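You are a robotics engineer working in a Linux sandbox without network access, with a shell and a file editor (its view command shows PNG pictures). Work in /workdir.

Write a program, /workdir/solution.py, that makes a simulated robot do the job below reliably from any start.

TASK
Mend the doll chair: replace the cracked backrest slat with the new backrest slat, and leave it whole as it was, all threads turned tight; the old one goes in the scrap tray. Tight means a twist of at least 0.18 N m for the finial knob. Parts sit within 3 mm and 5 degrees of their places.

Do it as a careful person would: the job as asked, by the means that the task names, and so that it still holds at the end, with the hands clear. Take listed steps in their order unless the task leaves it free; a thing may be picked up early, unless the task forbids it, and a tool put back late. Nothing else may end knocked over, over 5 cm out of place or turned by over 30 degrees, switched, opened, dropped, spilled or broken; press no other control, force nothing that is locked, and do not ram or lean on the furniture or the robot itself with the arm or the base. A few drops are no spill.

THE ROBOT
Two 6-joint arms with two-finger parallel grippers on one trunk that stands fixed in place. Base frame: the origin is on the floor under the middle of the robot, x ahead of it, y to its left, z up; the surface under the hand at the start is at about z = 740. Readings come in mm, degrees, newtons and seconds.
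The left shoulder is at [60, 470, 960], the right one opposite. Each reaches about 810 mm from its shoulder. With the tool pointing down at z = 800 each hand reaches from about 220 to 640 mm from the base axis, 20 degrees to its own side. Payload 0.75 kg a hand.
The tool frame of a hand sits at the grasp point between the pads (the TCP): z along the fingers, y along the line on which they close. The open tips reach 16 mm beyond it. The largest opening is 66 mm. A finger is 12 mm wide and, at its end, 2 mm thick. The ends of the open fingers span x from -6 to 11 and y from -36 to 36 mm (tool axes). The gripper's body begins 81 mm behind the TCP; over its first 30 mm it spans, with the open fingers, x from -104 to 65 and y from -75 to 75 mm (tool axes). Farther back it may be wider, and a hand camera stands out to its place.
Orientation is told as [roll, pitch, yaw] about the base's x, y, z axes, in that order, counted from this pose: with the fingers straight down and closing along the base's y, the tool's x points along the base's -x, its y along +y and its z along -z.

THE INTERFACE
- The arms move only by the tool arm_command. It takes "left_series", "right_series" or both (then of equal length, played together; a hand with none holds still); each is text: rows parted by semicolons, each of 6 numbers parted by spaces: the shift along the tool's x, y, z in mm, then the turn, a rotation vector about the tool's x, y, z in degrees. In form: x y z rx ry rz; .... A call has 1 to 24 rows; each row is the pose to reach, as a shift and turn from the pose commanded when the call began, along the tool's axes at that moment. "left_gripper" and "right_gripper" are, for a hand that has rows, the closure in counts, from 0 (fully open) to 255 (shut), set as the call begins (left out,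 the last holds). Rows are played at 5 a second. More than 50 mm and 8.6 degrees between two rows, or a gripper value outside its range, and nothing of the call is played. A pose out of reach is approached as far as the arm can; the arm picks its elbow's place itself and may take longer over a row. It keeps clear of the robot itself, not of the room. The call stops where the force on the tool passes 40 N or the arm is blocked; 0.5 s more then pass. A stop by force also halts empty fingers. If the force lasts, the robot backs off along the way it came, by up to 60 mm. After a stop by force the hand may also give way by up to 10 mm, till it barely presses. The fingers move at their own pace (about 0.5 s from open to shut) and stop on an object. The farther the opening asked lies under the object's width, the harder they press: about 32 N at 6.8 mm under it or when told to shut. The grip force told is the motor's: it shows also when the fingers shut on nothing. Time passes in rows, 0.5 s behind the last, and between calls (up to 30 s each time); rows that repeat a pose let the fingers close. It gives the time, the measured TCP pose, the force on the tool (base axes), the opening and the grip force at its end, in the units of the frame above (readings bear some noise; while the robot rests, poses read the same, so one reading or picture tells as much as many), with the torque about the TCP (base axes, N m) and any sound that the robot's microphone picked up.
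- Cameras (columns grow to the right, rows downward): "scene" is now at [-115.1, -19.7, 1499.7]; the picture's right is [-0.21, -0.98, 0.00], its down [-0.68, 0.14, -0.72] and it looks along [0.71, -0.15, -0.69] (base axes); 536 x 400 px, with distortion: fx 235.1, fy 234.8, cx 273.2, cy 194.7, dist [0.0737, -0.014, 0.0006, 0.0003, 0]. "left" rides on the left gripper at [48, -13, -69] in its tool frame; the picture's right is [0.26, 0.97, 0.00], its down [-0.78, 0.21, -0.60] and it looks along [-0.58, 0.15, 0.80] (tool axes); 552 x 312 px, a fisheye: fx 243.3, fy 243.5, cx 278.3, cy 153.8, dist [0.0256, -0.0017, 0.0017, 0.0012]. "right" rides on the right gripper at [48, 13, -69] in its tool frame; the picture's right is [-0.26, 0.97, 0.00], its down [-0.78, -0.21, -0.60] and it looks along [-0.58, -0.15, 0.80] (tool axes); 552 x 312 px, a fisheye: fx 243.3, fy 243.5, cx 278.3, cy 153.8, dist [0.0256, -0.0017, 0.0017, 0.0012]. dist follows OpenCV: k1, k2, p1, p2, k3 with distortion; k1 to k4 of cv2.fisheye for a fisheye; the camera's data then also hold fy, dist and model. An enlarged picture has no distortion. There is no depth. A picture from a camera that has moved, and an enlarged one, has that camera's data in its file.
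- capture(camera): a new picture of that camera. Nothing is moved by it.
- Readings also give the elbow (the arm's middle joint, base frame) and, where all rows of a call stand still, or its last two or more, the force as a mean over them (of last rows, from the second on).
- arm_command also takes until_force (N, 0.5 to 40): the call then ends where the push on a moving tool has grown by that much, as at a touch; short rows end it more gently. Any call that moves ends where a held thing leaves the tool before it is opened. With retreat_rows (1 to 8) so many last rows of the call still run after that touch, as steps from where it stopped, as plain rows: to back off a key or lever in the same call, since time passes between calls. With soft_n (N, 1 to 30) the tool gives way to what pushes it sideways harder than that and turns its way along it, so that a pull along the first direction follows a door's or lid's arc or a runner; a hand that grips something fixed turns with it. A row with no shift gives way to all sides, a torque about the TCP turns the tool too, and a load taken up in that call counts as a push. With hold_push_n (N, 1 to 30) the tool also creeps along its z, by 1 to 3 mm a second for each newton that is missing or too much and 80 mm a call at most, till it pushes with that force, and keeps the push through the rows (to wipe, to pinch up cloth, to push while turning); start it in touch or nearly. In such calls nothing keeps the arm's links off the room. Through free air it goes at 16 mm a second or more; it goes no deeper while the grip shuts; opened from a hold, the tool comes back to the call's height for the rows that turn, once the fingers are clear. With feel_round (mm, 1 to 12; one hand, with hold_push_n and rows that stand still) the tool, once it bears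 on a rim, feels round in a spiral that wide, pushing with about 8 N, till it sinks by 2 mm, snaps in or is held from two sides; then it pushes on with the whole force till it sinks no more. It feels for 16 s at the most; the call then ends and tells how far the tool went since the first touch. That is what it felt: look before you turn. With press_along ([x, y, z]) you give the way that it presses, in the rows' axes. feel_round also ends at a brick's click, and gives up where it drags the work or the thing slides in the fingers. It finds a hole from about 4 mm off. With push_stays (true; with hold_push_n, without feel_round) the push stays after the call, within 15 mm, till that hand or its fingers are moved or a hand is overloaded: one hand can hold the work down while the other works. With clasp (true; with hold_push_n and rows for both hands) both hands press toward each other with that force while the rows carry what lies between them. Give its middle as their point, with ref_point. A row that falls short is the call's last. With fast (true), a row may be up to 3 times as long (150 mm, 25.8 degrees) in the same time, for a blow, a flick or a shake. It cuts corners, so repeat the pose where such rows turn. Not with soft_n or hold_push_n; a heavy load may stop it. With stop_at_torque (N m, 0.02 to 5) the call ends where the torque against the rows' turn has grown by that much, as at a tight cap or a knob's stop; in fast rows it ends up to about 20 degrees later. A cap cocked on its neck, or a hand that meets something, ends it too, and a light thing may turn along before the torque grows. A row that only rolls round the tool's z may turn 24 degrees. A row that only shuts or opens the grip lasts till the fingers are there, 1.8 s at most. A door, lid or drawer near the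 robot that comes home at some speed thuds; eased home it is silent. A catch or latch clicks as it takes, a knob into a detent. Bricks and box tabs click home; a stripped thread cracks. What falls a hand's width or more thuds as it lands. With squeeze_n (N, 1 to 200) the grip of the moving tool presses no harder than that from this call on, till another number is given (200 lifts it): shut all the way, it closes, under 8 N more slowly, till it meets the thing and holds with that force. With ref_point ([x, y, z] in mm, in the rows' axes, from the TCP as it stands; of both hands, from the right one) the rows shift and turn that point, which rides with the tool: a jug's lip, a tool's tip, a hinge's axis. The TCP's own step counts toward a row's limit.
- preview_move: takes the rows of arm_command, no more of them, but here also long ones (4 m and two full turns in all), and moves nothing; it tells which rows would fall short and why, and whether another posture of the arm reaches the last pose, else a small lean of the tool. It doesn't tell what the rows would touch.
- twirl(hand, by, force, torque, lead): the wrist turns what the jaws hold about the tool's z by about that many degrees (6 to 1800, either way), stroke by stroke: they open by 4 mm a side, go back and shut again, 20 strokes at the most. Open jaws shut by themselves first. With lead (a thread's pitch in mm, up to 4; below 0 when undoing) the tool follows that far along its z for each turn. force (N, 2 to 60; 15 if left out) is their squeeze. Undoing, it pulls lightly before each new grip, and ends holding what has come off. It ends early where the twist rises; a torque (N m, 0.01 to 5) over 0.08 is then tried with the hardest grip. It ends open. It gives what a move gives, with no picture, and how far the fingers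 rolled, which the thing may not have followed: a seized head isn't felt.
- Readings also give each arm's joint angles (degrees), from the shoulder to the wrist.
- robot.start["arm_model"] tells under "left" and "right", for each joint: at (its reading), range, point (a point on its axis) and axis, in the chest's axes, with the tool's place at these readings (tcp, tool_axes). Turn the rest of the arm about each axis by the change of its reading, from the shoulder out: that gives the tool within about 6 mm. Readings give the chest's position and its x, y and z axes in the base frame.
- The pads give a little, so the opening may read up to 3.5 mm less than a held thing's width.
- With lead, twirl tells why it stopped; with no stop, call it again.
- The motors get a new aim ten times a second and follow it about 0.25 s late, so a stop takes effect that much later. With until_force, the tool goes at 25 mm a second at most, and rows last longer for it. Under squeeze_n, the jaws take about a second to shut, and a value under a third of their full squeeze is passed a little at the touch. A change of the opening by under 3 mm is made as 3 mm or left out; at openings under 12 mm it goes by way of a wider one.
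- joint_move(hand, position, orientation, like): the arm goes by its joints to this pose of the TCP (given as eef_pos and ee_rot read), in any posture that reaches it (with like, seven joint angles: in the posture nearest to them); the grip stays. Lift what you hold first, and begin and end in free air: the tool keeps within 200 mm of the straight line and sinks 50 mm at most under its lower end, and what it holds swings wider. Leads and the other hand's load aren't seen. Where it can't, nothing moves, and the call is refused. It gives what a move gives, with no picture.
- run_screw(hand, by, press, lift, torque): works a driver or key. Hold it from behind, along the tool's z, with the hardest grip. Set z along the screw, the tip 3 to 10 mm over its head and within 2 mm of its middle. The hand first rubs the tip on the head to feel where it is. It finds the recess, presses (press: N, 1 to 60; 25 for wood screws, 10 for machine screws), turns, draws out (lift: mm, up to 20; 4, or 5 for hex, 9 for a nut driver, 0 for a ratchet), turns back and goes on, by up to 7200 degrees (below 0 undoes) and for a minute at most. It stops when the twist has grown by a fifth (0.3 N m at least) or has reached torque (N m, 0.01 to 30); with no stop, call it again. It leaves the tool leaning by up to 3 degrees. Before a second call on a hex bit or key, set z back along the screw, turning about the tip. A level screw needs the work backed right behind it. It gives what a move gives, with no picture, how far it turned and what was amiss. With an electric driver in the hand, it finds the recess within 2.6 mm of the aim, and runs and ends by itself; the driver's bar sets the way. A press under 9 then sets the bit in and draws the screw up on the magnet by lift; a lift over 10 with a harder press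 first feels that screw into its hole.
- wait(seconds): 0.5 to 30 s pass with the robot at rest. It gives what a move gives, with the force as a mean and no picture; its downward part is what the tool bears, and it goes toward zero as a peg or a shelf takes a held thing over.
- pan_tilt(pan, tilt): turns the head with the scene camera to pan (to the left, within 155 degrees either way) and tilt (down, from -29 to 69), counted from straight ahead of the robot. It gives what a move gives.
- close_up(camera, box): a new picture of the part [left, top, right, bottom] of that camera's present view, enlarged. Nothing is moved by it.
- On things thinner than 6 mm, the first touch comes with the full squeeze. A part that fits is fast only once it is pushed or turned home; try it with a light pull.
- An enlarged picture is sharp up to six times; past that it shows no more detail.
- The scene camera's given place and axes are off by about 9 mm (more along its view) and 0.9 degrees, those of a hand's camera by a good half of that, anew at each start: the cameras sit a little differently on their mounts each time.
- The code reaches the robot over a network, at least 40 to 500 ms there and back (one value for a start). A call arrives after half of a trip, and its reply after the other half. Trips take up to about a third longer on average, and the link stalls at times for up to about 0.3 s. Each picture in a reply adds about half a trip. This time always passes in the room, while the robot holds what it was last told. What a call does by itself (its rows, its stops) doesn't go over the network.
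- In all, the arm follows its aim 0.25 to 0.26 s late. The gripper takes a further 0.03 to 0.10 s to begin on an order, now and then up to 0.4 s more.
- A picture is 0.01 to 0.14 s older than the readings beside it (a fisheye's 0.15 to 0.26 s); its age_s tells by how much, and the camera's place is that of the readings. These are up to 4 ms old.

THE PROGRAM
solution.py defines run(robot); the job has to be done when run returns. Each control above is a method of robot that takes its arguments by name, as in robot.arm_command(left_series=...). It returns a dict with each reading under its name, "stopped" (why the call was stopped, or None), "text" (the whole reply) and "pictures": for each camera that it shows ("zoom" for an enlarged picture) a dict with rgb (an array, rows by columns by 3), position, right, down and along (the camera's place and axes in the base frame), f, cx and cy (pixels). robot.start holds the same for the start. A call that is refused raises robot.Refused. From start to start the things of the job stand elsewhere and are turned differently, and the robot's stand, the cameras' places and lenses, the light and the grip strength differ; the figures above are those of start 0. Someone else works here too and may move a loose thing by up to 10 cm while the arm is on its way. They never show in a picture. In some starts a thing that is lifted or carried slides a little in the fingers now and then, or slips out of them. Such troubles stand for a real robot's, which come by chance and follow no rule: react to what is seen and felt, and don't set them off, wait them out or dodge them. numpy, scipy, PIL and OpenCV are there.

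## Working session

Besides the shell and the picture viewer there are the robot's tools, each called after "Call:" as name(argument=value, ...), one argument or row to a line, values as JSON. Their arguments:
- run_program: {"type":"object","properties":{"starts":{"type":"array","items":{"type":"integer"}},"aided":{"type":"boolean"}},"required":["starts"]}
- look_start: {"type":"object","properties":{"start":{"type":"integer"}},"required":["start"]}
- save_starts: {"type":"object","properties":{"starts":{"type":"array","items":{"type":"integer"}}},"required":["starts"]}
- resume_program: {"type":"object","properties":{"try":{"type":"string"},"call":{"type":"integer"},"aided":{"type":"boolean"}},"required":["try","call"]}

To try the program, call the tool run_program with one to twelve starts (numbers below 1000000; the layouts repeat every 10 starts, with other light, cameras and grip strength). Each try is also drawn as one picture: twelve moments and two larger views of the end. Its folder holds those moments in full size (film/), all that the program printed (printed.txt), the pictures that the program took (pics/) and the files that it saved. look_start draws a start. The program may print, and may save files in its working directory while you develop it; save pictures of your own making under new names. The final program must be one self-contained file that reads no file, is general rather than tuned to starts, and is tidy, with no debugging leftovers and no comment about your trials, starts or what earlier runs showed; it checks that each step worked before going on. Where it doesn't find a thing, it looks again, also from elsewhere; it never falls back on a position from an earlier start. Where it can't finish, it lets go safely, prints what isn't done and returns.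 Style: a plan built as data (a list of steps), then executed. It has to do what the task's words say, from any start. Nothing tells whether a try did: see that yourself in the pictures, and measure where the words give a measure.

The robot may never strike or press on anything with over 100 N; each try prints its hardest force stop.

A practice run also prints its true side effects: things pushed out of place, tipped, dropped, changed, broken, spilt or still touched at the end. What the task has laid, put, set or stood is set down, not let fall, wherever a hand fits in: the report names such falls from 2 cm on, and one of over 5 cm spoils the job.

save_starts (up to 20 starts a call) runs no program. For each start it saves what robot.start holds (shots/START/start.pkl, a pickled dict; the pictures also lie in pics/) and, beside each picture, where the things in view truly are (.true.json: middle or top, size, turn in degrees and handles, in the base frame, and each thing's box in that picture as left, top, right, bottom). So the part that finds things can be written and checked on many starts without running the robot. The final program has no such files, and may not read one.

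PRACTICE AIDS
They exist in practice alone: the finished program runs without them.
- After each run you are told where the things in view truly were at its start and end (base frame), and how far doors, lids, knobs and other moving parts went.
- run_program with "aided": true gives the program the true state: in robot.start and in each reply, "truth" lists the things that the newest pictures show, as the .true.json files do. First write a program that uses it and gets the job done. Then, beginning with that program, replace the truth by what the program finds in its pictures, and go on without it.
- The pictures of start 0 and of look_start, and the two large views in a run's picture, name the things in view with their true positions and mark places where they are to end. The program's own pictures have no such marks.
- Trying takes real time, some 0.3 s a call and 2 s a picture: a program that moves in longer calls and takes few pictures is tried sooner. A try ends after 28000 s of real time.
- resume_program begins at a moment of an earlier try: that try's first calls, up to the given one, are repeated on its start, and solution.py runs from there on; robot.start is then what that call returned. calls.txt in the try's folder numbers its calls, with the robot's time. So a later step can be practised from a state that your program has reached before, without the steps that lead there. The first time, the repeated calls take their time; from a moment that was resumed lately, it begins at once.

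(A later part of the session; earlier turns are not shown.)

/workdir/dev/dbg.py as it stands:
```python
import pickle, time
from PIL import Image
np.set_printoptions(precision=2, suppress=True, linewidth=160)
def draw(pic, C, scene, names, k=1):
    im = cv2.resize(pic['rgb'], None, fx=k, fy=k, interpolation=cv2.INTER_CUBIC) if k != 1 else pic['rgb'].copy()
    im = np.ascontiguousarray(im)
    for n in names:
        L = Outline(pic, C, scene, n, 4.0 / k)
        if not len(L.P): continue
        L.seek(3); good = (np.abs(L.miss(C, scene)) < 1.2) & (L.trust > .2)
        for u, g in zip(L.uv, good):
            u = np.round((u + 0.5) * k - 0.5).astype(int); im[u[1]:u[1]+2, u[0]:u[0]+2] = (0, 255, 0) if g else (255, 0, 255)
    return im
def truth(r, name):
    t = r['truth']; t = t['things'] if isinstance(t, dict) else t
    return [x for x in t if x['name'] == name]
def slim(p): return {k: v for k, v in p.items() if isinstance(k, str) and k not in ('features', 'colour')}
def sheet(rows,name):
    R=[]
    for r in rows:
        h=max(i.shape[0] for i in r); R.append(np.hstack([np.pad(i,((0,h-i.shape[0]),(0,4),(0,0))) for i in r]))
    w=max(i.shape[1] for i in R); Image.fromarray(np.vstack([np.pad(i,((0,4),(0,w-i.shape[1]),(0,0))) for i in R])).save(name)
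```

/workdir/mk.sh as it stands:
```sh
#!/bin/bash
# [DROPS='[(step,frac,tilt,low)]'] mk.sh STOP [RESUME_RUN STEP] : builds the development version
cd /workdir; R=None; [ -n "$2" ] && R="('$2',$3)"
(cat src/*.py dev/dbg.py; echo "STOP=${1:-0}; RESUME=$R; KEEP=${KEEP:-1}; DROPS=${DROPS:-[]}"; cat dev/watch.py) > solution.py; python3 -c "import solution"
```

```bash
cd /workdir && sed -n 1,380p src/60_job.py
```

```text
# ---------------------------------------------------------------- the steps of the job

KNOBS = {"left knob": -STUD_X, "right knob": STUD_X}
ASIDE = {"left": pose(DOWN, (300, 360, 1130)), "right": pose(DOWN, (370, -480, 1080))}
HEAD = (-20, 50)
WORK_AREA = np.array(list(product((230, 680), (-640, 100), (TABLE, TABLE + 200))))  # what the right arm reaches
MIDDLE = flat(430, -250, -90)
OVER_GRIP = 36.0  # with the tool this far over its grip, the fingertips clear any of the parts
OVER_PLACE = 45.0  # a part this far over its place clears the tray's rim
CRAMPED = 4.0  # with less room round it than this, the hand does not take a part in the usual way

# Where else a part may be than it is believed to be: slid in the fingers, or not down on its seat.
SLIDES = [(0, 0, z, 0, turn, 0)
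          for z, turn in ((0, 7), (0, -7), (-7, 0), (0, 16), (0, -16), (-7, 10), (-7, -10), (0, 28), (0, -28))]
RAISED = [(0, 0, z, 0, 0, 0) for z in (-5, 5, 12, 20)]

# The left camera faces the backrest from over the seat; the left fingers press on the seat. In the chair's frame.
WATCH = pose(rot((-121, 0, 0)), (0, -260, 300))
STEADY = [pose(rz(90) @ rot((0, -lean, 0)) @ rz(180) @ DOWN, (x, -112, 140))
          for x, lean in ((0, 40), (15, 46), (30, 50), (45, 52))]

TURN_HEIGHT = RAIL_TOP + 29  # of the tool, while it turns a knob
TURN_OPENING = 38
FULL_THREAD = 360 * THREAD / PITCH  # degrees from free to snug
SNUG, TIGHT, AIM_TORQUE = 0.14, 0.28, 0.33  # readings in N m, with the wrist's friction; a twist of 0.18 is asked


class Job(Bench):
    """Each step first looks how things stand, so that it can be taken up again after trouble."""

    def __init__(self, robot):
        super().__init__(robot)
        self.seats = {"cracked slat": shift(z=LOWER_SLOT), "sound slat": shift(z=UPPER_SLOT), "rail": shift(z=POST_TOP),
                      **{name: shift(x, 0, RAIL_TOP) for name, x in KNOBS.items()}}
        self.things["chair"] = Thing(CHAIR, "table", MIDDLE)
        for name, seat in self.seats.items():
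            self.things[name] = Thing(KNOB if name in KNOBS else RAIL if name == "rail" else SLAT, "chair", seat)
        for name in KNOBS:
            self.things[name].at = self.seats[name] @ pose(rz(KNOB.period / 2))
        self.left_task = self.home = None
        self.to_park = [*KNOBS, "rail", "sound slat"]
        self.screwed = dict.fromkeys(KNOBS, FULL_THREAD)

    # ------------------------------------------------------------ finding things

    def overview(self):
        return self.shot("scene", WORK_AREA, 0)

    def vantage(self, T):
        """The tool pose, clear of the walls, from which the right camera has a free view of a thing gripped at T."""
        T = T @ se3((22, 0, 0, 0, 11, 0))
        inward = unit((MIDDLE[:3, 3] - T[:3, 3]) * (1, 1, 0))
        lack = max(0, 28 - self.margin("room", xf(T, HAND.skin)))
        return self.right.overhead(shift(*(1.3 * lack * inward)) @ T)

    def surroundings(self, name, radius):
        far = radius + self.things[name].shape.size[0] / 2
        return self.where(name)[:3, 3] + list(product((-far, far), (-far, far), (0, 40)))

    def find(self, name):
        """Seeks a thing all over the table: with the head camera, then with the hand's from several places."""
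        self.right.travel(ASIDE["right"])
        middle = self.standing(MIDDLE)
        if self.search(self.overview(), name, middle, 380):
            return
        for bearing, yaw in ((-5, 0), (20, 0), (40, 20), (40, 80), (15, -90)):
            place = self.right.shoulder + rz(bearing) @ (340, 0, TRAVEL - self.right.shoulder[2] + 20)
            self.right.travel(pose(rz(yaw) @ DOWN, place))
            ahead = self.standing(self.right.pose @ shift(x=-120))
            shot = self.shot("right", xf(ahead, list(product((-200, 200), (-250, 250), [0]))))
            if self.search(shot, name, ahead, 260):
                return
        raise Trouble(f"the {name} is nowhere to be seen")

    def sight(self, name):
        """Looks from above for a part on the table, and seeks it if it is gone. One that has moved may have pushed
        its neighbours."""
        last = self.where(name)
        for _ in range(2):
            self.face(name)
            self.right.travel(self.vantage(self.where(name) @ self.things[name].shape.grip))
            shot = self.shot("right", self.surroundings(name, 90))
            if self.follow(shot, name):
                for other in self.neighbours(name) if gap(last, self.where(name))[0] > 12 else []:
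                    self.follow(shot, other, 40)
                return
            self.find(name)
        raise Trouble(f"the hand's camera does not recognise the {name}")

    def neighbours(self, name):
        """The parts of the chair that lie near a thing on the table."""
        points = xf(self.where(name), self.things[name].shape.skin)
        return [other for other in self.resting_on("table")
                if other != name and other in self.seats and clearance(points, self.obstacles([other])) < 40]

    def confirm(self, name):
        """Measures a thing on the table from close by."""
        last = self.where(name)
        seen = self.look([name], ["right"], xf(last, self.things[name].shape.corners))
        if seen < SURE:
            shot, turn = self.shot("right", self.surroundings(name, 25)), 180 if name in KNOBS else 15
            seen = self.search(shot, name, self.standing(last), 25, turn, max(seen + 0.05, RECOGNISED)) or seen
        if not seen or gap(last, self.where(name))[0] > 20:
            raise Trouble(f"the {name} is not where it should be")

    def take_stock(self):
        """Notes which of the larger things on the table have been moved since they were last seen."""
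        shot = self.overview()
        for name in self.resting_on("table"):
            last = self.standing(self.where(name))
            if name not in ("chair", "cracked slat", *KNOBS) and not self.search(shot, name, last, 15, 10):
                self.search(shot, name, last, 140)

    def cameras(self):
        return ("right", "scene", "left") if self.left_task == "watch" else ("right", "scene")

    def measure(self, name, alternatives=(), need=CONFIRMED):
        """Measures the chair and a part on it or held over it. Returns the part's pose in the chair's frame."""
        thing, believed = self.things[name], self.things[name].at
        for again in (False, True):
            if again:
                last = self.standing(self.where("chair"))
                self.search(self.shot("scene", xf(last, CHAIR.corners), 12), "chair", last, 15, 10)
            points = np.vstack([xf(self.where("chair"), BACKREST), xf(self.where(name), thing.shape.corners)])
            seen = self.look(["chair", name], self.cameras(), points, alternatives, need)
            at = inv(self.where("chair")) @ self.where(name) @ thing.shape.frame
            if seen and at[2, 3] > self.seats[name][2, 3] - 4:
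                return at
            thing.at = believed
        raise Trouble(f"the chair or the {name} is not where it should be")

    def measure_chair(self):
        """Measures the whole chair. From above it shows mostly its rail, which is then screwed down."""
        self.measure("rail")
        self.things["rail"].at = self.seats["rail"]

    def ends(self, name):
        """The ends of a part's foot, or of the chair's top."""
        half = self.things[name].shape.whole.size[0] / 2 * (name not in KNOBS)
        return [(-half, 0, 0), (half, 0, 0)] if name != "chair" else [(-60, 0, 230), (60, 0, 230)]

    def misplacement(self, name, at, seat):
        """How far the foot of a part lies across the chair, along it and above it from a seat, at worst."""
        miss = xf(at, self.ends(name)) - xf(seat, self.ends(name))
        return np.abs(miss[:, 1]).max(), np.abs(miss[:, 0]).max(), miss[:, 2].max()

    # ------------------------------------------------------------ getting ready

    def survey(self):
        self.left.move(ASIDE["left"], opening=66)
        self.turn_head(*HEAD)
        self.find("chair")

    def learn_arm(self):
        """Looks at the chair from several sides, to learn how the right arm's readings err."""
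        arm, sightings = self.right, []
        for aside, pitch, roll, opening in ((-45, 10, 0, 66), (-25, 25, 12, 50), (0, 30, -15, 50), (15, 10, 15, 50),
                                            (50, 20, -12, 66), (75, 10, 10, 40), (15, 15, -10, 66)):
            W = self.where("chair")
            for lean, far in product((0, 12), range(280, 420, 15)):
                R = rz(arm.bearing(W) + aside) @ rot((0, -pitch - lean, 0)) @ DOWN @ rot((roll, 0, 0))
                T = pose(R, xf(W, CHAIR_CENTRE) - R @ xf(arm.mount, far * unit(np.array([0, -0.15, 1]))))
                if T[2, 3] > TRAVEL and arm.reaches(T):
                    arm.travel(T, opening)
                    sighting = self.sight_chair("right", 8)
                    if sighting:
                        sightings.append((*sighting, arm.q, arm.reading("opening")))
                    break
        if len(sightings) < 4:
            self.find("chair")
            raise Trouble("the hand's camera did not recognise the chair often enough")
        self.calibrate(sightings)

    def take_inventory(self):
        self.right.travel(ASIDE["right"], 66)
        self.align_head()
        shot = self.shot("scene", xf(self.where("chair"), BACKREST))
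        if self.darkness(shot, "sound slat") > self.darkness(shot, "cracked slat") + 0.05:
            self.seats["sound slat"], self.seats["cracked slat"] = shift(z=LOWER_SLOT), shift(z=UPPER_SLOT)
            for name in ("sound slat", "cracked slat"):
                self.things[name].at = self.seats[name]
            self.to_park.remove("sound slat")
        self.seats["new slat"] = self.seats["cracked slat"]
        for name, shape in (("tray", TRAY), ("new slat", SLAT)):
            self.things[name] = Thing(shape, "lost", MIDDLE)
            self.find(name)
        self.right.travel(ASIDE["right"])
        self.map_table(self.overview()[1])

    # ------------------------------------------------------------ the left hand

    @staticmethod
    def way_off_seat(T):
        return shift(z=30) @ T, shift(z=70) @ T @ shift(z=-60)

    def left_off_seat(self):
        if self.left_task == "steady":
            self.left.resync()
            self.left.move(*self.way_off_seat(self.left.goal), step=20)
            self.left.resync()  # the push has left the commanded pose lower than the hand was
            self.left_task = None

    def left_aside(self):
        self.left_off_seat()
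        self.left.move(shift(z=60) @ self.left.goal if self.left_task else ASIDE["left"], ASIDE["left"], opening=66)
        self.left_task = None

    def watch(self):
        """Brings the left camera in front of the backrest, and learns from the chair where it truly is."""
        if self.left_task == "watch":
            return
        arm = self.left
        self.left_off_seat()
        arm.move(inv(self.left_fix) @ self.where("chair") @ WATCH @ inv(arm.mount), opening=66)
        sighting = self.sight_chair("left", 12)
        if not sighting:
            raise Trouble("the left camera does not recognise the chair")
        self.left_fix = self.where("chair") @ sighting[1] @ inv(arm.pose @ arm.mount)
        self.left_task = "watch"

    def steady(self):
        """Holds the chair down by its seat, so that it does not turn with a knob."""
        if self.left_task == "steady":
            return
        self.watch()
        arm, poses = self.left, [inv(self.left_fix) @ self.where("chair") @ T for T in STEADY]
        T = next((T for T in poses if arm.reaches(shift(z=50) @ T, *self.way_off_seat(T))), poses[-1])
        arm.move(self.way_off_seat(T)[1], step=25, opening=0)
        arm.move(self.way_off_seat(T)[0], T, step=12)
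        self.left_task = "steady"
        down = [float(v) for v in -arm.commanded[2, :3]]
        arm.send(np.zeros((20, 6)), hold_push_n=22, push_stays=True, press_along=down)

    # ------------------------------------------------------------ room for things

    def hand_room(self, G, obstacles):
        """The free space round the hand at G; negative where it does not fit, or is not within easy reach."""
        joints = [self.right.angles(T) for T in (G, shift(z=OVER_GRIP + 10) @ G)]
        if any(q is None or abs(q[3]) > 70 for q in joints):
            return -100.0
        points = np.maximum(xf(G, HAND.skin), (-np.inf, -np.inf, self.floor + TRAY_FLOOR + 2 * CRAMPED))
        return min(clearance(points, obstacles), self.margin("room", points) - 15)

    def best_turn(self, shape, T, obstacles, enough=20):
        """Of the poses that look like T, the nearest at which the hand has room enough, with that room."""
        turns = sorted(np.arange(0, 360, shape.period), key=lambda turn: abs(wrap(turn)))
        options = [(T @ pose(rz(turn))) for turn in turns]
        rooms = [min(self.hand_room(option @ shape.grip, obstacles), enough) for option in options]
        return options[int(np.argmax(rooms))], max(rooms)

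    def face(self, name):
        """Counts a part on the table as turned the way that suits the hand, and tells the hand's room at it.
        A part that was laid aside is taken the same way round if it can be."""
        thing, enough = self.things[name], 6 if name in ("rail", "sound slat") else 20
        thing.at, room = self.best_turn(thing.shape, upright(thing.at), self.obstacles(self.others(name)), enough)
        return room

    def spare_grip(self, name):
        """A grip for a part in a tight spot: leaning, off its middle, or along the axis of a lying knob."""
        shape, obstacles = self.things[name].shape, self.obstacles(self.others(name))
        turns, parts = ((0, 180, 90, 270), (0,)) if shape.whole is KNOB else ((0, 180), (0, -0.17, 0.17))
        grips = [shift(part * shape.size[0]) @ pose(rz(turn)) @ shape.grip @ pose(rot((0, lean, 0)))
                 for lean, part, turn in product((0, -20, 20, -35, 35), parts, turns)]
        rooms = [min(self.hand_room(self.where(name) @ grip, obstacles), 2 * CRAMPED) for grip in grips]
        if max(rooms) <= 0:
            raise Trouble(f"there is no room for the hand at the {name}")
        return grips[int(np.argmax(rooms))]

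    def parking(self, name):
        """A free spot for a part, far from the chair. The larger parts that are yet to come have first choice."""
        obstacles, chair = self.obstacles(self.others(name)), self.where("chair")[:2, 3]
        steps = np.arange(-520, 521, 15)
        spots = [self.right.shoulder[:2] + d for d in product(steps, steps) if 270 < np.hypot(*d) < 520]
        spots = sorted((spot for spot in spots if self.margin("table", spot[None]) > 25),
                       key=lambda spot: -np.linalg.norm(spot - chair))
        coming = [other for other in self.to_park if self.things[other].on == "chair" and other != name]
        for part in sorted([name] + coming, key=lambda other: -self.things[other].shape.size[0]):
            shape, best = self.things[part].shape, (-np.inf, None)
            grips = [shape.grip] + [inv(self.things[name].at)] * (part == name)
            for yaw, spot in product((180, 90, 270, 0), spots):
                T = flat(*spot, yaw, self.floor)
                points = xf(T, shape.skin)
                room = min(self.margin("table", points) - 15, self.margin("room", xf(T @ shape.grip, HAND.skin)) - 35)
                if room > best[0]:
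                    room = min(room, clearance(points, obstacles) - 35)
                if room > best[0]:
                    room = min(room, *(self.hand_room(T @ grip, obstacles) - 20 for grip in grips))
                if room > best[0]:
                    best = (room, T)
                if best[0] >= 0:
                    break
            if part == name:
                if best[0] < -12:
                    raise Trouble(f"there is no room on the table for the {name}")
                return best[1]
            obstacles.append((shape, best[1]))

    def chair_room(self, T):
        points = xf(T, CHAIR.skin[CHAIR.skin[:, 2] < 60])
        return min(clearance(points, self.obstacles(self.others("chair"))), self.margin("table", points))

    def work_place(self):
        """A pose of the chair with both knobs in easy reach of the right hand and the seat toward the left one."""
        best = (-np.inf, None)
        for far, bearing, yaw in product((-15, 0, 15), (-5, 0, 5, 10), (-15, 0, 15)):
            x, y, _ = self.right.shoulder + rz(45 + bearing) @ (455 + far, 0, 0)
            T = flat(x, y, 165 + yaw, self.floor)
            chair = self.obstacles(self.with_riders("chair"), {"chair": T})
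            rooms = [self.best_turn(SLAT, self.where(name), chair)[1] for name in ("new slat", "tray")]
            score = min(self.chair_room(T), *rooms) - 0.1 * abs(far) - 0.5 * abs(bearing) - 0.2 * abs(yaw)
            tops = [T @ shift(x, 0, 280) @ KNOB.grip for x in KNOBS.values()]
            helps = [T @ STEADY[0], T @ WATCH @ inv(self.left.mount)]
            if score > best[0] and self.right.reaches(*tops) and self.left.reaches(*helps):
                best = (score, T)
        if best[1] is None:
            raise Trouble("there is no place at which both hands reach the chair")
        return best[1]

    def chair_grip(self, places, rolls=(0,)):
        """A grip on the top rail at which the arm reaches the chair at all the places, and the same grip leant
        toward the seat as far as the first place asks. None where there is no such grip."""
        for elbow, roll, pitch in product((40, 28), rolls, (6, 12, 18)):
            grip, leant = (CHAIR.grip @ pose(rot((lean, 0, 0)) @ rot((0, -pitch, 0))) for lean in (0, roll))
            tools = [places[0] @ leant] + [T @ grip for T in places[1:]]
            joints = [self.right.angles(shift(z=OVER_GRIP + 4) @ T) for T in tools]
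            if all(q is not None and q[2] > elbow for q in joints):
                return grip, leant
        return None

    def route(self, goal, grip, leant):
        """A pose by way of which the chair's legs pass the things on the table and its rim."""
        start, best = self.where("chair"), (np.inf, None)

        def way(*poses):
            return [between(A, B, u) for A, B in zip(poses, poses[1:]) for u in np.linspace(0.15, 1, 6)]

        for part, turned, x, y in product((0.5, 1), (0.2, 0.5, 0.8), (0, 30, 60), (-30, 0, 30)):
            via = pose(between(start, goal, turned)[:3, :3], between(start, goal, part)[:3, 3] + (x, y, 0))
            cost = sum(max(0, 20 - self.chair_room(T)) ** 2 for T in way(start, via, goal))
            cost += gap(start, via)[0] + gap(via, goal)[0]
            tools = [shift(z=36) @ T for T in way(start @ leant, via @ grip, goal @ grip)]
            if cost < best[0] and self.right.reaches(*tools):
                best = (cost, via)
        if best[1] is None:
            raise Trouble("the chair cannot be carried within the arm's reach")
        return best[1]

    # ------------------------------------------------------------ taking and leaving

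    def settle(self, name, T, grip, within):
        """Brings the tool to rest at T, judged by the ends of the thing that it has or is to have at `grip`."""
        self.right.settle(T, xf(inv(grip) @ self.things[name].shape.frame, self.ends(name)), within)

    def enclose(self, name, grip):
        """Brings the open fingers round a thing. grip() tells the tool's pose in the thing's frame."""
        arm, thing = self.right, self.things[name]
        arm.travel(shift(z=OVER_GRIP + 4) @ self.where(name) @ grip(), thing.shape.width + 18)
        if thing.on == "chair":
            self.measure(name, RAISED)
        elif name == "chair":
            self.measure_chair()
        else:
            shape, last = thing.shape, thing.at
            self.confirm(name)
            if thing.shape is not shape or gap(last, thing.at)[1] > 30:
                raise Trouble(f"the {name} lies otherwise than it seemed from above")
        within = 3 if thing.on == "table" and thing.shape in (CHAIR, RAIL, SLAT) else 1.3
        self.settle(name, shift(z=OVER_GRIP) @ upright(self.where(name)) @ grip(), grip(), within)
        arm.sink(OVER_GRIP, 4)
        if gap(arm.pose, arm.goal)[0] > 10:
            raise Trouble(f"the fingers have met something at the {name}")

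    def holds(self, name):
        return -4.5 < self.right.reading("opening") - self.things[name].shape.width < 9

    def close_on(self, name):
        self.right.grip(0)
        if not self.holds(name):
            raise Trouble(f"the fingers did not close on the {name}")
```

```bash
cd /workdir && sed -n 380,740p src/60_job.py
```

```text
    def release(self, name, on, T):
        """Opens, and draws back till the fingers are clear."""
        arm, thing = self.right, self.things[name]
        arm.grip(thing.shape.width + (10 if is_level(arm.goal) else 18))
        if on == "chair":
            thing.shape = thing.shape.whole
        self.note(name, on, T)
        arm.move(arm.goal @ shift(z=-OVER_GRIP - 8), step=8)

    def pick(self, name):
        """Takes a part off the chair or the table. A knob that is found on its head is first turned over."""
        thing = self.things[name]
        for _ in thing.shape.stances:
            if thing.on == "chair":
                self.watch()
                self.take(name, thing.shape.grip)
            elif thing.on != "hand":
                self.sight(name)
                if self.face(name) < CRAMPED:
                    self.make_room(name)
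                    self.sight(name)
                    self.face(name)
                self.take(name, thing.shape.grip)
            if thing.shape.tip <= 90:
                return
            self.turn_over(name)
        raise Trouble(f"the {name} stays on its head")

    def turn_over(self, name):
        """Lays the held part down with the hand leaning, in the stance that is next less tipped."""
        thing = self.things[name]
        stance = thing.shape.stances[thing.shape.stances.index(thing.shape) - 1]
        thing.shape, thing.at = stance, thing.at @ thing.shape.frame @ inv(stance.frame)
        self.lay(name, self.parking(name))

    def make_room(self, name):
        """Moves a neighbour out of the fingers' way, or else brings the part itself into the open."""
        thing = self.things[name]
        for other in self.neighbours(name):
            rest = self.obstacles([third for third in self.others(name) if third != other])
            if min(self.best_turn(thing.shape, thing.at, rest)[1], self.face(other)) > CRAMPED:
                name, grip = other, self.things[other].shape.grip
                break
        else:
            grip = self.spare_grip(name)
        self.take(name, grip)
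        self.lay(name, self.parking(name))

    def take(self, name, grip):
        self.enclose(name, lambda: grip)
        self.close_on(name)
        self.lift(name)

    def lift(self, name):
        """Raises the gripped part, and makes sure that the chair has not come along."""
        arm, thing = self.right, self.things[name]
        was, gripped = (thing.on, thing.at), arm.goal
        rise = 25 if thing.on == "table" else max(STUD_TIP + 16 - thing.at[2, 3], 22)
        self.note(name, "hand", self.where(name))
        thing.at[1, 3] = 0
        arm.move(shift(z=rise) @ gripped, step=4)
        if was[0] == "chair":
            try:
                free = self.measure(name, SLIDES)[2, 3] > STUD_TIP + 2
            except Trouble:
                free = self.look(["chair"], ["scene"], xf(self.where("chair"), CHAIR.corners)) and name not in KNOBS
            if not free:
                arm.move(gripped, step=4)
                thing.on, thing.at = was
                raise Trouble(f"the {name} does not come off")

    def lay(self, name, T):
        """Sets the held part down at T."""
        arm, thing = self.right, self.things[name]
        arm.travel(shift(z=OVER_PLACE) @ T @ inv(thing.at))
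        if not self.holds(name):
            raise Trouble(f"the {name} has left the fingers")
        self.look([name], ["right", "scene"], xf(self.where(name), thing.shape.corners), SLIDES)
        self.settle(name, shift(z=10) @ T @ inv(thing.at), inv(thing.at), 4)
        arm.sink(12, 2)
        self.release(name, "table", self.standing(self.where(name), T[2, 3] - self.floor))
        self.confirm(name)

    # ------------------------------------------------------------ taking the chair apart

    def carry_chair(self, goal):
        arm, chair = self.right, self.things["chair"]
        far, angle = gap(chair.at, goal)
        if far < 12 and angle < 8:
            return
        grips = self.chair_grip([chair.at, goal], (0, 4, 8, 12))
        if not grips:
            raise Trouble("the chair is out of reach")
        grip, leant = grips
        self.enclose("chair", lambda: leant)
        via = self.route(goal, grip, leant)
        self.close_on("chair")
        self.home = chair.at if self.home is None else self.home
        chair.on, chair.at = "hand", inv(grip)
        arm.move(shift(z=32) @ arm.goal, step=6)
        arm.move(shift(z=32) @ via @ grip, shift(z=32) @ goal @ grip, step=12, turn=5)
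        arm.move(goal @ grip, step=4)
        self.release("chair", "table", self.standing(self.where("chair")))
        self.measure_chair()

    def bring_chair(self):
        self.carry_chair(self.work_place())

    def grip_knob(self, name):
        """Brings the open fingers round a knob on its stud, square to two of its flats."""
        thing = self.things[name]

        def grip():
            square = np.round(-yaw_of(thing.at) / KNOB.period) * KNOB.period
            return pose(rz(square) @ KNOB.grip[:3, :3], (0, 0, TURN_HEIGHT - thing.at[2, 3]))

        self.enclose(name, grip)
        self.right.ease()

    def wrist_room(self, way):
        """How far the wrist can roll that way, in whole flats of a knob."""
        return KNOB.period * np.floor((self.right.limits[5, 1] - 6 - way * self.right.q[5]) / KNOB.period)

    def wind_back(self, name, way):
        """Opens and rolls back as far as the wrist goes. Where the knob is then seen off the wrist's axis, as when
        the chair has crept, the hand is centred on it anew."""
        for anew in (False, True):
            if self.right.roll(-way * self.wrist_room(-way), wait=2, opening=TURN_OPENING):
                raise Trouble(f"the open hand was stopped at the {name}")
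            if anew or self.centred(name):
                return
            self.release_knob(name)
            self.grip_knob(name)

    def centred(self, name):
        self.note_knob(name)
        self.things[name].at[:2, 3] = (inv(self.where("chair")) @ self.right.pose)[:2, 3]
        seen = self.look([name], ["right"], xf(self.where(name), KNOB.corners))
        return seen and np.linalg.norm(xf(inv(self.right.pose) @ self.where(name), KNOB.middle)[:2]) < 3

    def turn_knob(self, name, by, step=FAST_ROLL, wait=0):
        """Turns the knob; `wait` still rows let the fingers shut first."""
        if self.right.roll(by, step, wait, opening=0) or not self.holds(name):
            raise Trouble(f"the {name} does not turn with the fingers")
        self.screwed[name] += by

    def stroke(self, name, way, most):
        """Takes a new grip on the knob, and turns it by at most so many degrees."""
        self.wind_back(name, way)
        self.turn_knob(name, way * min(self.wrist_room(way), KNOB.period * np.floor(most / KNOB.period)), wait=3)

    def note_knob(self, name):
        """Notes that a knob has turned with the fingers, and has gone along its thread."""
        height = RAIL_TOP + THREAD * np.clip(1 - self.screwed[name] / FULL_THREAD, 0, 1)
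        turn = yaw_of(inv(self.where("chair")) @ self.right.pose @ inv(KNOB.grip))
        self.things[name].on, self.things[name].at = "chair", flat(KNOBS[name], 0, turn, height)

    def release_knob(self, name):
        self.note_knob(name)
        self.release(name, "chair", self.where(name))

    def unscrew(self, name):
        """Ends with the knob lifted off its stud. The thread is to end in the middle of the last stroke, so that the
        fingers never open on a loose knob."""
        if self.things[name].on != "chair":
            return
        self.steady()
        self.grip_knob(name)
        while self.screwed[name] > 200:
            self.stroke(name, -1, self.screwed[name] - 134)
        self.stroke(name, -1, 360)
        self.note_knob(name)
        self.lift(name)

    def park(self, name):
        self.pick(name)
        self.take_stock()
        self.lay(name, self.parking(name))

    def scrap(self, name):
        thing = self.things[name]

        def place():
            middle = self.standing(self.where("tray"), TRAY_FLOOR)
            return self.best_turn(thing.shape, middle, self.obstacles(self.with_riders("chair")))[0]

        self.pick(name)
        if not self.follow(self.overview(), "tray"):
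            self.find("tray")
        self.right.travel(shift(z=OVER_PLACE) @ place() @ inv(thing.at))
        self.confirm("tray")
        self.lay(name, place())
        if (np.abs(xf(inv(self.where("tray")) @ self.where(name), thing.shape.corners)) > TRAY.size / 2)[:, :2].any():
            raise Trouble(f"the {name} is not in the tray")

    # ------------------------------------------------------------ putting it together

    def seated(self, name, rest):
        across, along, above = self.misplacement(name, self.measure(name, RAISED), rest)
        return across < 4 and along < 2.5 and above < 2.2

    def mount(self, name):
        """Lowers a part into its grooves or onto its studs. A knob's thread is also started, unless the knob was
        found lying: such a part is brought with the fingers level, from behind."""
        arm, thing = self.right, self.things[name]
        rest = self.seats[name] @ shift(z=THREAD * (name in KNOBS))
        self.watch()
        if thing.on == "chair" and self.seated(name, rest):
            return
        self.pick(name)
        height = self.enter(name, rest)
        if name in KNOBS:
            self.screwed[name] = 0.0
        else:
            room = 8 if name == "rail" and is_level(arm.goal) else 0  # for the finger under it
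            arm.sink(height - rest[2, 3] + 2 - room, 4)
        if name in KNOBS and not is_level(arm.goal):
            self.steady()
            self.turn_knob(name, self.wrist_room(1), 12)
            self.stroke(name, 1, 360)
            self.release_knob(name)
        else:
            self.release(name, "chair", self.where("chair") @ rest)
        if is_level(arm.goal):
            arm.travel(shift(z=OVER_GRIP + 4) @ self.where(name) @ thing.shape.grip)
        if not self.seated(name, rest):
            raise Trouble(f"the {name} is not seated")

    def enter(self, name, rest):
        """Aligns the held part over its seat by eye, and sinks it till it has entered. Returns how low it was sent."""
        arm, thing = self.right, self.things[name]
        slat = thing.shape.whole is SLAT
        mouth = POST_TOP if slat else STUD_TIP
        inside = max(mouth - 9, rest[2, 3] - 2)

        def place(height):
            return shift(z=height - rest[2, 3]) @ rest

        def tool(height, grip):
            return upright(self.where("chair") @ place(height)) @ inv(thing.shape.frame) @ grip

        def misplacement():
            at = self.measure(name, SLIDES)
            across, along, above = self.misplacement(name, at, place(mouth))
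            return max(across, along), above, np.ptp(xf(at, self.ends(name))[:, 2])

        arm.travel(tool(STUD_TIP + 26, thing.shape.grip))
        if is_level(arm.goal):
            self.calibrate_here()
        self.measure(name, SLIDES)
        for attempt in range(7):
            self.settle(name, tool(STUD_TIP + 8, inv(thing.at)), inv(thing.at), 0.8)
            arm.sink(STUD_TIP + 4 - mouth)
            if misplacement()[0] < 1.2 + 0.15 * attempt:
                arm.sink(mouth + 4 - inside)
                aside, above, tilt = misplacement()
                if (aside < 1.6 and above < 0.5) if name in KNOBS else (aside < 3 and above < -3.5 and tilt < 5):
                    return inside
            arm.move(shift(z=tool(STUD_TIP + 10, inv(thing.at))[2, 3] - arm.goal[2, 3]) @ arm.goal, step=8)
        raise Trouble(f"the {name} did not enter")

    def twist(self):
        return float(abs(self.right.read[:3, 2] @ self.right.reading("torque")))

    def tighten(self, name):
        """Runs a knob down nearly to the end of its thread, then turns it by small steps till the twist is there."""
        if self.things[name].on != "chair":
            self.mount(name)
        self.steady()
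        self.grip_knob(name)
        while FULL_THREAD - self.screwed[name] > 134:
            self.stroke(name, 1, FULL_THREAD - self.screwed[name] - 89)
        twists = [SNUG, SNUG]
        while np.mean(twists[-2:]) < AIM_TORQUE and self.screwed[name] < FULL_THREAD + 900 and len(twists) < 90:
            regrip = len(twists) == 2 or self.right.q[5] > self.right.limits[5, 1] - 26
            if regrip:
                self.wind_back(name, 1)
            by = 15 if max(twists[-2:]) < SNUG else 3 if twists[-1] < AIM_TORQUE - 0.03 else 1.5
            self.turn_knob(name, by, 8, 3 * regrip)
            twists.append(self.twist())
        self.release_knob(name)
        self.watch()
        above = self.misplacement(name, self.measure(name, RAISED), self.seats[name])[2]
        if np.mean(twists[-2:]) < TIGHT or above > 1.8:
            raise Trouble(f"the {name} is not tight")

    def return_chair(self):
        """Puts the chair where it stood, or as near to that as the reach and the things on the table allow."""
        self.clear_hands()
        if self.home is None:
            return
        self.take_stock()
        places = [shift(x, y) @ self.home for x, y in product(range(-40, 41, 10), repeat=2) if np.hypot(x, y) < 41]
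        places.sort(key=lambda T: 0.05 * gap(T, self.home)[0] - min(self.chair_room(T), 5))
        self.carry_chair(next((T for T in places if self.chair_grip([T, self.where("chair")])), places[0]))

    def clear_hands(self):
        self.left_aside()
        self.right.travel(ASIDE["right"], None if self.resting_on("hand") else 66)

    # ------------------------------------------------------------ trouble

    def retreat(self):
        """Gets the right hand into free air: with a part if it still has one, but without the chair."""
        arm = self.right
        arm.resync()
        for name in self.resting_on("hand"):
            if name == "chair" and self.holds(name):
                arm.move(self.standing(self.where(name)) @ inv(self.things[name].at), step=4)
            if name == "chair" or not self.holds(name):
                self.note(name, "table" if name == "chair" else "lost", self.standing(self.where(name)))
        if not self.resting_on("hand"):
            if arm.reading("finger_force") > 5:
                arm.grip(min(arm.reading("opening") + 14, 66))
            arm.move(arm.goal @ shift(z=-OVER_GRIP * is_level(arm.goal)), step=8)
        arm.move(arm.way_in(arm.goal)[-1], step=10)

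    def recover(self, part=None):
        """After trouble: clears the hands, and sees where the chair and the part in question are. Only that part
        stays in the fingers, and only if it is seen to be held in the usual way."""
        self.retreat()
        self.clear_hands()
        if not self.maps:
            return
        last = self.standing(self.where("chair"))
        if not self.search(self.overview(), "chair", last, 15, 10):
            self.find("chair")
        for name in self.resting_on("hand"):
            thing = self.things[name]
            seen = self.look([name], ["right", "scene"], xf(self.where(name), thing.shape.corners), SLIDES, RECOGNISED)
            if name != part or not seen or max(gap(inv(thing.at), thing.shape.grip)) > 15:
                self.lay(name, self.parking(name))
        if part and self.things[part].on in ("chair", "lost"):
            self.account_for(part)

    def account_for(self, name):
        """Looks if a part is at its seat on the chair. If not, it is lost."""
        thing, seat, last = self.things[name], self.seats[name], self.standing(self.where(name))
        if not any(self.seats[other] is seat for other in self.resting_on("chair") if other != name):
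            self.watch()
            self.right.travel(self.vantage(self.where("chair") @ seat @ thing.shape.whole.grip))
            self.things[name] = Thing(thing.shape.whole, "chair", thing.at if thing.on == "chair" else seat)
            try:
                self.measure(name, RAISED, RECOGNISED)
                return
            except Trouble:
                pass
        self.things[name] = Thing(thing.shape, "lost", last)

    def give_up(self):
        """Sets down what the hand holds, and clears the hands."""
        self.retreat()
        for name in self.resting_on("hand"):
            self.lay(name, self.parking(name))
        self.clear_hands()
```

```bash
cd /workdir && cat runs/046_start63/printed.txt; ls runs/046_start63 | head -20; grep -n -i "rail" runs/046_start63/dev.txt | head -60; cat dev/show.sh dev/cat.py
```

```text
steps 20
calls.txt
dev.txt
film
film.png
log.pkl
pics
printed.txt
solution.py
step01.pkl
step02.pkl
step03.pkl
step04.pkl
step05.pkl
step06.pkl
step07.pkl
step08.pkl
step09.pkl
step10.pkl
step11.pkl
step12.pkl
17:  v004 c30 t49 look ok | chair r18/18,s93/94 d[-0.1 1.1 -0.5 -0.  0.  0.1] | rail r129/147,s88/97 d[-0.2 -0.9 1.3 0.1 -0.2 -0.1] rel[-0.2 -0.9 222.3  0.1 -0.2 -0.1]
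19:  v005 c41 t74 look ok | chair r29/29,s132/136 d[0.5 -1.6 -0.7 -0.1 -0.1 -0.1] | rail r110/125,s30/42 d[0.4 -0.  1.6 0.4 -0.1 0. ] rel[0.4 -0. 222.6  0.4 -0.1  0. ]
61:  v031 c153 t326 look ok | chair r19/21,s129/131,l80/83 d[2.1 -1.  0.7 0.1 0.  0.6] | rail r152/167,s63/66,l139/152 d[-0.6 -0.4 0.4 -0.2 -0.1 0.1] rel[-0.6 -0.4 221.4 -0.2 -0.1  0.1]
63:  v032 c160 t338 look ok | chair r16/16,s148/163,l98/104 d[0.6 0.6 0.4 0.1 -0.1 0.1] | rail r105/116,s37/41,l169/179 d[0.5 0.1 0.4 0.1 0.1 -0. ] rel[-0.3 -1.1 260.4  0.2 -0.4 -0. ]
64:  v033 c165 t347 look ok | rail r113/122,s102/111 d[0.1 -0.1 0.2 0.1 0.1 0.1]
66:  v034 c172 t361 look ok | rail r198/198 d[0.2 -0.1 -1.2 -0.1 -0.4 -0.1]
68:== step 9 call 172 t 361 real 748 done: lay the rail aside
112:  v058 c295 t577 search15 ok | rail r70/70 d[1.6 -2.3 -0.1 0. -0.1 -0.1]
113:  v059 c298 t582 look FAIL | rail r1/200 d[0.  0.6 0.  0.  0. -0.3]
114:  v060 c299 t582 search25 ok | rail r66/76 d[33.8 -59.  -0.8 -0.1 -0.3 -7.7]
115:could not put the rail back: the rail is not where it should be
117:  v061 c309 t606 search15 ok | rail r72/72 d[-17.9 -0.1 -0.6  0.1 -0.3  0.1]
118:  v062 c312 t610 look ok | rail r198/198 d[-0.8 0.5 -0.4 -0.2 -0.5 -0.1]
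120:  v063 c322 t629 look ok | chair r17/17,s150/163,l113/123 d[2.3 0.9 0.6 0.1 -0.1 0.1] | rail r107/119,s30/30,l168/178 d[0.4 0.1 -2.9 0.1 0.5 0.1] rel[3.5 -3.1 262.3  1.  0.5  0.1]
122:  v064 c331 t645 look ok | chair r17/17,s145/147,l126/129 d[-0.1 -0.  0. -0.  0.1 -0.1] | rail r112/120,s38/44,l174/182 d[0.2 -0. -0.  0. -0.  0. ] rel[0.7 -0.5 253.5 -0.1  0.2  0. ]
124:  v065 c335 t648 look ok | chair r13/13,s139/141,l121/130 d[0.5 -0.1 0.5 0. -0. -0. ] | rail r115/121,s35/41,l159/174 d[0.3 0. -0.1 0.  0. -0. ] rel[-0.4 -0.8 240.4  0.  0.2  0.2]
126:  v066 c341 t655 look ok | chair r25/25,s132/135,l105/108 d[-0.8 -0.2 -0.4 0.  0.  0.1] | rail r150/161,s63/69,l133/141 d[-0.8 -0.5 0.1 0.2 -0.1 -0.1] rel[-0.8 -0.5 221.1  0.2 -0.1 -0.1]
128:== step 14 call 341 t 655 real 1283 done: put the rail back
182:  v101 c542 t1022 look ok | chair r24/25,s133/138 d[-0.1 -1.2 -0.7 -0.1 0.1 0. ] | rail r110/126,s27/38 d[0.3 0.4 1.1 0. 0. 0.1] rel[-0.4 -0.1 222.1  0.2 -0.  -0. ]
184:  v102 c552 t1045 look ok | chair r19/22,s93/93 d[-2.7 0.3 -0.7 -0.1 0.1 0.2] | rail r106/122,s89/94 d[-0.5 -1.5 1.7 0.3 -0.1 0. ] rel[-0.5 -1.5 222.7  0.3 -0.1  0. ]
#!/bin/bash
# show.sh RUN FROM TO : the log between two steps, shortened
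sed -n "/== step $2 /,/== step $3 /p" /workdir/runs/$1/dev.txt | sed -E 's/chair [rs][0-9][^|]*d\[([^ ]+ +[^ ]+)[^|]*\| /ch \1 /; s/  +/ /g; s/ F \[[^]]*\]//g; s/ look ok \|//; s/-0\. /0 /g; s/\. / /g' | cut -c1-${W:-260}
import sys; from PIL import Image
# cat.py run v1 v2 ... [-w width] : tiles overlay pictures into pics/s.png
a=sys.argv[1:]; W=1500; run=None; ims=[]
for x in a:
    if '_start' in x: run=x
    else: ims.append(Image.open(f'/workdir/runs/{run}/v{int(x):03d}.jpg' if x.isdigit() else f'/workdir/runs/{run}/{x}'))
x=y=h=0; pos=[]
for i in ims:
    if x+i.width>W and x: x=0; y+=h+3; h=0
    pos.append((x,y)); x+=i.width+3; h=max(h,i.height)
S=Image.new('RGB',(max(p[0]+i.width for p,i in zip(pos,ims)),y+h))
for p,i in zip(pos,ims): S.paste(i,p)
S.save('/workdir/pics/s.png')
```

```bash
cd /workdir && cat dev/watch.py; grep "== step" runs/028_start26/dev.txt | head -20; grep "== step" runs/046_start61/dev.txt
```

```text
# ======== development wrapper: logs, overlays, snapshots, resume
import os, sys, traceback
class Tape:
    def __init__(s, robot, n=0): s.r, s.n, s.start, s.log = robot, n, robot.start, []; s.Refused = robot.Refused; s.t = 0; s.truth = None
    def __getattr__(s, name):
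        if name.startswith('__'): raise AttributeError(name)
        def call(**kw):
            r = getattr(s.r, name)(**kw); s.n += 1; s.t = r.get('time', s.t); s.truth = r.get('truth', s.truth)
            s.log.append((s.n, name, kw, {k: v for k, v in r.items() if k not in ('pictures', 'text')}))
            extra = r.get('text', '').split('head pan')[-1][22:].strip() if name == 'arm_command' else ''
            extra = '' if 'stops so far' in extra and not r.get('stopped') and 'sound' not in extra else extra
            if r.get('stopped') or extra: print('   [call', s.n, 't', s.t, 'STOP' if r.get('stopped') else '', r.get('stopped') or '', extra.replace('\n', ' | ')[:160], ']')
            return r
        return call
_cnt = [0]; _last = {}
_fit = Bench.fit
def fit_(self, shots, names, first=None, *a, **k):
    at, f = _fit(self, shots, names, first, *a, **k)
    sc = min(f.agreement(n) for n in names)
    if sc >= _last.get('score', -1): _last.update(shape=self.things[names[-1]].shape, score=sc, shots=shots, names=names, at=at, fit=f)
    return at, f
Bench.fit = fit_
def _report(self, tag, ok, before, force=False):
    if 'fit' not in _last: print('   ', tag, ok, 'no guesses'); return
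    shots, names, at, f = (_last[k] for k in ('shots', 'names', 'at', 'fit'))
    th = self.things[names[-1]]; keep, th.shape = th.shape, _last['shape']; keep_on = th.on; th.on = 'table' if th.on == 'lost' else th.on; tag += f'L{th.shape.tip}' * (th.shape is not th.shape.whole)
    about = xf(self.where(names[0], at), self.things[names[0]].shape.middle); sc = {**self.scene(at), **self.hands()}
    _cnt[0] += 1; cams = f.x.reshape(-1, 6)[len(names):]
    ims = [cv2.resize(draw(p, orbit(C, v, about), sc, names), None, fx=.8, fy=.8, interpolation=cv2.INTER_AREA) for (_, p, C), v in zip(shots, cams)]
    Image.fromarray(np.hstack([np.pad(i, ((0, max(j.shape[0] for j in ims) - i.shape[0]), (0, 2), (0, 0))) for i in ims])).save(f'v{_cnt[0]:03d}.jpg', quality=88)
    if not ok or KEEP: pickle.dump((snap(self), [(c, slim(p), C) for c, p, C in shots], names, before), open(f'v{_cnt[0]:03d}.pkl', 'wb'))
    s = f'    v{_cnt[0]:03d} c{self.robot.n} t{self.robot.t:.0f} {tag} {"ok" if ok else "FAIL"}'
    for n in names:
        s += f' | {n} ' + ','.join(f'{c[0]}{t[0]:.0f}/{t[1]:.0f}' for (i, m), t in f.tally.items() if m == n for c in [shots[i][0]]) + f' d{six(inv(before[n]) @ at[n]).round(1)}'
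    if len(names) == 1 and th.on == 'chair': s += f' ecc{xf(inv(self.right.pose) @ self.where(names[0], at), KNOB.middle).round(1)}'
    if len(names) > 1: s += f' rel{six(inv(self.where("chair", at)) @ self.where(names[-1], at) @ th.shape.frame).round(1)}'
    th.shape = keep; th.on = keep_on; print(s.replace('  ', ' ').replace('[ ', '['))
_look, _search = Bench.look, Bench.search
def look_(self, names, *a, **k):
    _last.clear(); before = {n: self.things[n].at for n in names}; ok = _look(self, names, *a, **k); _report(self, 'look', ok, before); return ok
def search_(self, shot, name, near, radius, *a, **k):
    _last.clear(); before = {name: self.things[name].at}; ok = _search(self, shot, name, near, radius, *a, **k)
    if ok: _last.clear(); self.fit([shot], [name], None, (3,))
    if not ok or radius > 20 or shot[0] != 'scene': _report(self, f'search{radius}', ok, before)
    return ok
Bench.look, Bench.search = look_, search_
_sight = Bench.sight_chair
def sight_(self, camera, doubt):
    r = _sight(self, camera, doubt); print('    sight', camera, r and round(r[2].agreement(), 2)); return r
Bench.sight_chair = sight_
_cal = Bench.calibrate
def cal_(self, s):
    _cal(self, s); a = self.right
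    print('    cal', a.offsets, six(inv(a.given_mount) @ a.mount), 'floor', round(self.floor, 1), 'res', np.array([gap(self.where('chair'), a.chain(q + a.offsets)[0] @ a.mount @ inv(C) @ shift(*CHAIR_CENTRE) @ shift(*-CHAIR_CENTRE))[1] for _, C, _, q, _ in s]))
Bench.calibrate = cal_
_settle, _sink, _roll, _play = Arm.settle, Arm.sink, Arm.roll, Arm.play
def werr(a): return np.r_[a.pose[:3, 3] - a.goal[:3, 3], rotvec(a.pose[:3, :3] @ a.goal[:3, :3].T)].round(1)
def settle_(self, T, *a):
    n = self.robot.n; _settle(self, T, *a); print('     settle', self.robot.n - n, werr(self), end=';')
def sink_(self, *a):
    _sink(self, *a); print('     sink', werr(self), 'F', self.reading('ft_force'))
def roll_(self, by, *a, **k):
    r = _roll(self, by, *a, **k)
    if k.get('opening') == 0: print(f' r{by:.0f}:T{self.reading("torque")[2]}' + f',o{self.reading("opening")}' * bool(abs(by) > 20), end='')
    return r
Arm.settle, Arm.sink, Arm.roll = settle_, sink_, roll_
SHAPES = dict(CHAIR=CHAIR, RAIL=RAIL, SLAT=SLAT, KNOB=KNOB, TRAY=TRAY, LRAIL=RAIL.stances[1], LSLAT=SLAT.stances[1], LKNOB=KNOB.stances[1], MKNOB=KNOB.stances[2], UKNOB=KNOB.stances[3])
def snap(job):
    def arm(a): return {k: ({x: y for x, y in v.items() if x != 'pictures'} if k == 'reply' else slim(v) if k == 'lens' else v) for k, v in vars(a).items() if k != 'robot'}
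    st = {k: v for k, v in vars(job).items() if k not in ('robot', 'left', 'right', 'things')}
    st['lenses'] = {k: slim(v) for k, v in job.lenses.items()}
    st['arms'] = arm(job.left), arm(job.right); st['n'] = job.robot.n
    st['things'] = {n: ([k for k, s in SHAPES.items() if s is t.shape][0], t.on, t.at, {k: v for k, v in vars(t).items() if k not in ('shape', 'on', 'at')}) for n, t in job.things.items()}
    return st
def unsnap(st, robot):
    job = Job.__new__(Job); st = dict(st); job.robot = robot; robot.n = st.pop('n'); arms = []
    for d in st.pop('arms'):
        a = Arm.__new__(Arm); a.__dict__.update(d); a.robot = robot; arms.append(a)
        a.__dict__.setdefault('side', np.zeros(6)); a.__dict__.setdefault('usual_offsets', a.offsets)
    job.left, job.right = arms; job.things = {}
    for n, (s, on, at, more) in st.pop('things').items(): job.things[n] = Thing(SHAPES[s], on, at); job.things[n].__dict__.update(more)
    job.screwed = dict.fromkeys(KNOBS, FULL_THREAD); job.__dict__.update(st); job.left.mount = job.left.given_mount; return job
_execute, _run = execute, run
_travel = Arm.travel; _job = [None]
def travel_(self, T, *a, **k):
    job = _job[0]; held = job.resting_on('hand') if job and self.hand == 'right' else []
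    for d in list(DROPS):
        step, frac, tilt, low = d
        if held and _k[0] + 1 == step and not is_level(self.goal) and (frac < 0 or self.goal[2, 3] < 1040):
            DROPS.remove(d); A = self.overhead(self.goal); B = self.way_in(T)[0]
            P = A.copy(); P[:3, 3] += abs(frac) * (B[:3, 3] - A[:3, 3]); P[2, 3] -= low
            self.move(A, P, step=30)
            if tilt:
                try: self.move(P @ pose(rot((tilt, 0, 0))))
                except Trouble: self.move(P @ pose(rot((-tilt, 0, 0))))
            self.send(np.zeros((3, 6)), self.reading('opening') + 12); self.send(np.zeros((4, 6)), 0); self.move(P)
            print('   DEV DROP', held, 'at', P[:3, 3].round()); raise Trouble('dev drop')
    return _travel(self, T, *a, **k)
Arm.travel = travel_
_k = [0]
def execute(job, plan, *a):
    _job[0] = job
    def wrapped(method):
        def f(job, *args):
            method(job, *args); _k[0] += 1
            pickle.dump(snap(job), open(f'step{_k[0]:02d}.pkl', 'wb')); print(f'\n== step {_k[0]} call {job.robot.n} t {job.robot.t:.0f} real {time.time() - T0:.0f}', end=' ')
            if _k[0] == STOP: raise SystemExit
        return f
    return _execute(job, [(w, wrapped(m), *r) for w, m, *r in plan], *a)
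T0 = time.time()
def run(robot):
    tape = Tape(robot); out = sys.stdout; sys.stdout = open('dev.txt', 'w', buffering=1)
    try:
        if not RESUME: return _run(tape)
        job = unsnap(pickle.load(open(f'/workdir/runs/{RESUME[0]}/step{RESUME[1]:02d}.pkl', 'rb')), tape); _k[0] = RESUME[1]
        print('left undone', [w for w, *_ in execute(job, (PREPARATION + repair_plan(job.to_park))[RESUME[1]:])])
    except SystemExit: pass
    except Exception: traceback.print_exc(file=sys.stdout)
    finally: pickle.dump(tape.log, open('log.pkl', 'wb')); sys.stdout = out; print('steps', _k[0])
== step 1 call 5 t 6 real 17 done: find the chair
== step 2 call 17 t 31 real 54 done: learn how the right arm's readings err
== step 3 call 26 t 46 real 75 done: find the cracked slat, the new slat and the scrap tray
== step 4 call 41 t 78 real 142 done: turn the chair toward both hands
== step 5 call 81 t 178 real 343 done: unscrew the left knob
== step 6 call 94 t 205 real 395 done: lay the left knob aside
== step 7 call 132 t 295 real 598 done: unscrew the right knob
== step 8 call 145 t 322 real 664 done: lay the right knob aside
== step 9 call 172 t 371 real 728 done: lay the rail aside
== step 10 call 198 t 420 real 792 done: lay the sound slat aside
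== step 11 call 225 t 476 real 870 done: put the cracked slat in the scrap tray
== step 12 call 256 t 531 real 948 done: fit the new slat
== step 13 call 289 t 591 real 1028 done: put the sound slat back
== step 14 call 322 t 644 real 1100 done: put the rail back
== step 15 call 357 t 705 real 1181 done: put the right knob back
== step 16 call 411 t 808 real 1407 done: tighten the right knob
== step 17 call 447 t 871 real 1502 done: put the left knob back
== step 18 call 503 t 980 real 1771 done: tighten the left knob
== step 19 call 520 t 1020 real 1852 done: put the chair back where it stood
== step 20 call 522 t 1026 real 1857 done: clear the hands
== step 1 call 5 t 6 real 13 done: find the chair
== step 2 call 17 t 27 real 41 done: learn how the right arm's readings err
== step 3 call 26 t 39 real 62 done: find the cracked slat, the new slat and the scrap tray
== step 4 call 42 t 73 real 127 done: turn the chair toward both hands
== step 5 call 83 t 168 real 331 done: unscrew the left knob
== step 6 call 96 t 191 real 389 done: lay the left knob aside
== step 7 call 134 t 273 real 597 done: unscrew the right knob
== step 8 call 147 t 297 real 658 done: lay the right knob aside
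== step 9 call 174 t 340 real 724 done: lay the rail aside
== step 10 call 199 t 382 real 798 done: lay the sound slat aside
== step 11 call 225 t 425 real 889 done: put the cracked slat in the scrap tray
== step 12 call 259 t 482 real 986 done: fit the new slat
== step 13 call 291 t 528 real 1078 done: put the sound slat back
== step 14 call 324 t 574 real 1173 done: put the rail back
== step 15 call 364 t 644 real 1332 done: put the right knob back
== step 16 call 412 t 726 real 1567 done: tighten the right knob
== step 17 call 453 t 800 real 1699 done: put the left knob back
== step 18 call 508 t 890 real 1935 done: tighten the left knob
== step 19 call 526 t 927 real 2032 done: put the chair back where it stood
== step 20 call 528 t 934 real 2040 done: clear the hands
```

```bash
cd /workdir && DROPS='[(14,0.1,-75,200)]' ./mk.sh 14 046_start61 13 && tail -5 solution.py >/dev/null && echo built
```

```text
built
```

Call:
resume_program(
  try="046_start61",
  call=291,
)

```text
start 61: the program ran to its end; ended at 610 s after 48 calls; force stops 0; side effects: none; picture: runs/047_start61/film.png
truly, at the start (base frame, mm): doll chair middle [382.0, -89.0, 864.0], turned -58.0 degrees; backrest slat middle [338.0, -323.0, 763.0], turned -64.0 degrees; backrest slat middle [437.0, -56.0, 937.0], turned -58.0 degrees; crest rail middle [437.0, -56.0, 977.0], turned -58.0 degrees; finial knob middle [397.0, 8.0, 998.0], turned -58.0 degrees; finial knob middle [476.0, -120.0, 998.0], turned -58.0 degrees; cracked backrest slat middle [437.0, -56.0, 891.0], turned -58.0 degrees; doll scrap top [503.0, -326.0, 744.0], turned -82.0 degrees; short spacer middle [322.0, 302.0, 750.0], turned 0.0 degrees
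truly, at the end (base frame, mm): doll chair middle [393.0, -77.0, 864.0], turned 166.0 degrees; backrest slat middle [378.0, -140.0, 891.0], turned 166.0 degrees; backrest slat middle [377.0, -140.0, 937.0], turned 166.0 degrees; crest rail middle [378.0, -139.0, 977.0], turned 166.0 degrees; finial knob middle [306.0, -554.0, 757.0], turned 157.0 degrees; finial knob middle [396.0, -552.0, 757.0], turned 113.0 degrees; cracked backrest slat middle [501.0, -322.0, 767.0], turned -172.0 degrees; doll scrap top [503.0, -326.0, 744.0], turned -82.0 degrees; scrap tray middle [503.0, -326.0, 755.0], turned -82.0 degrees; short spacer middle [414.0, 301.0, 750.0], turned 2.0 degrees; short spacer middle [506.0, 302.0, 750.0], turned -1.0 degrees; short spacer middle [322.0, 302.0, 750.0], turned 0.0 degrees; short spacer middle [596.0, 301.0, 750.0], turned -2.0 degrees; long spacer middle [484.0, 372.0, 750.0], turned -1.0 degrees; long spacer middle [348.0, 373.0, 750.0], turned -180.0 degrees
steps 14
```

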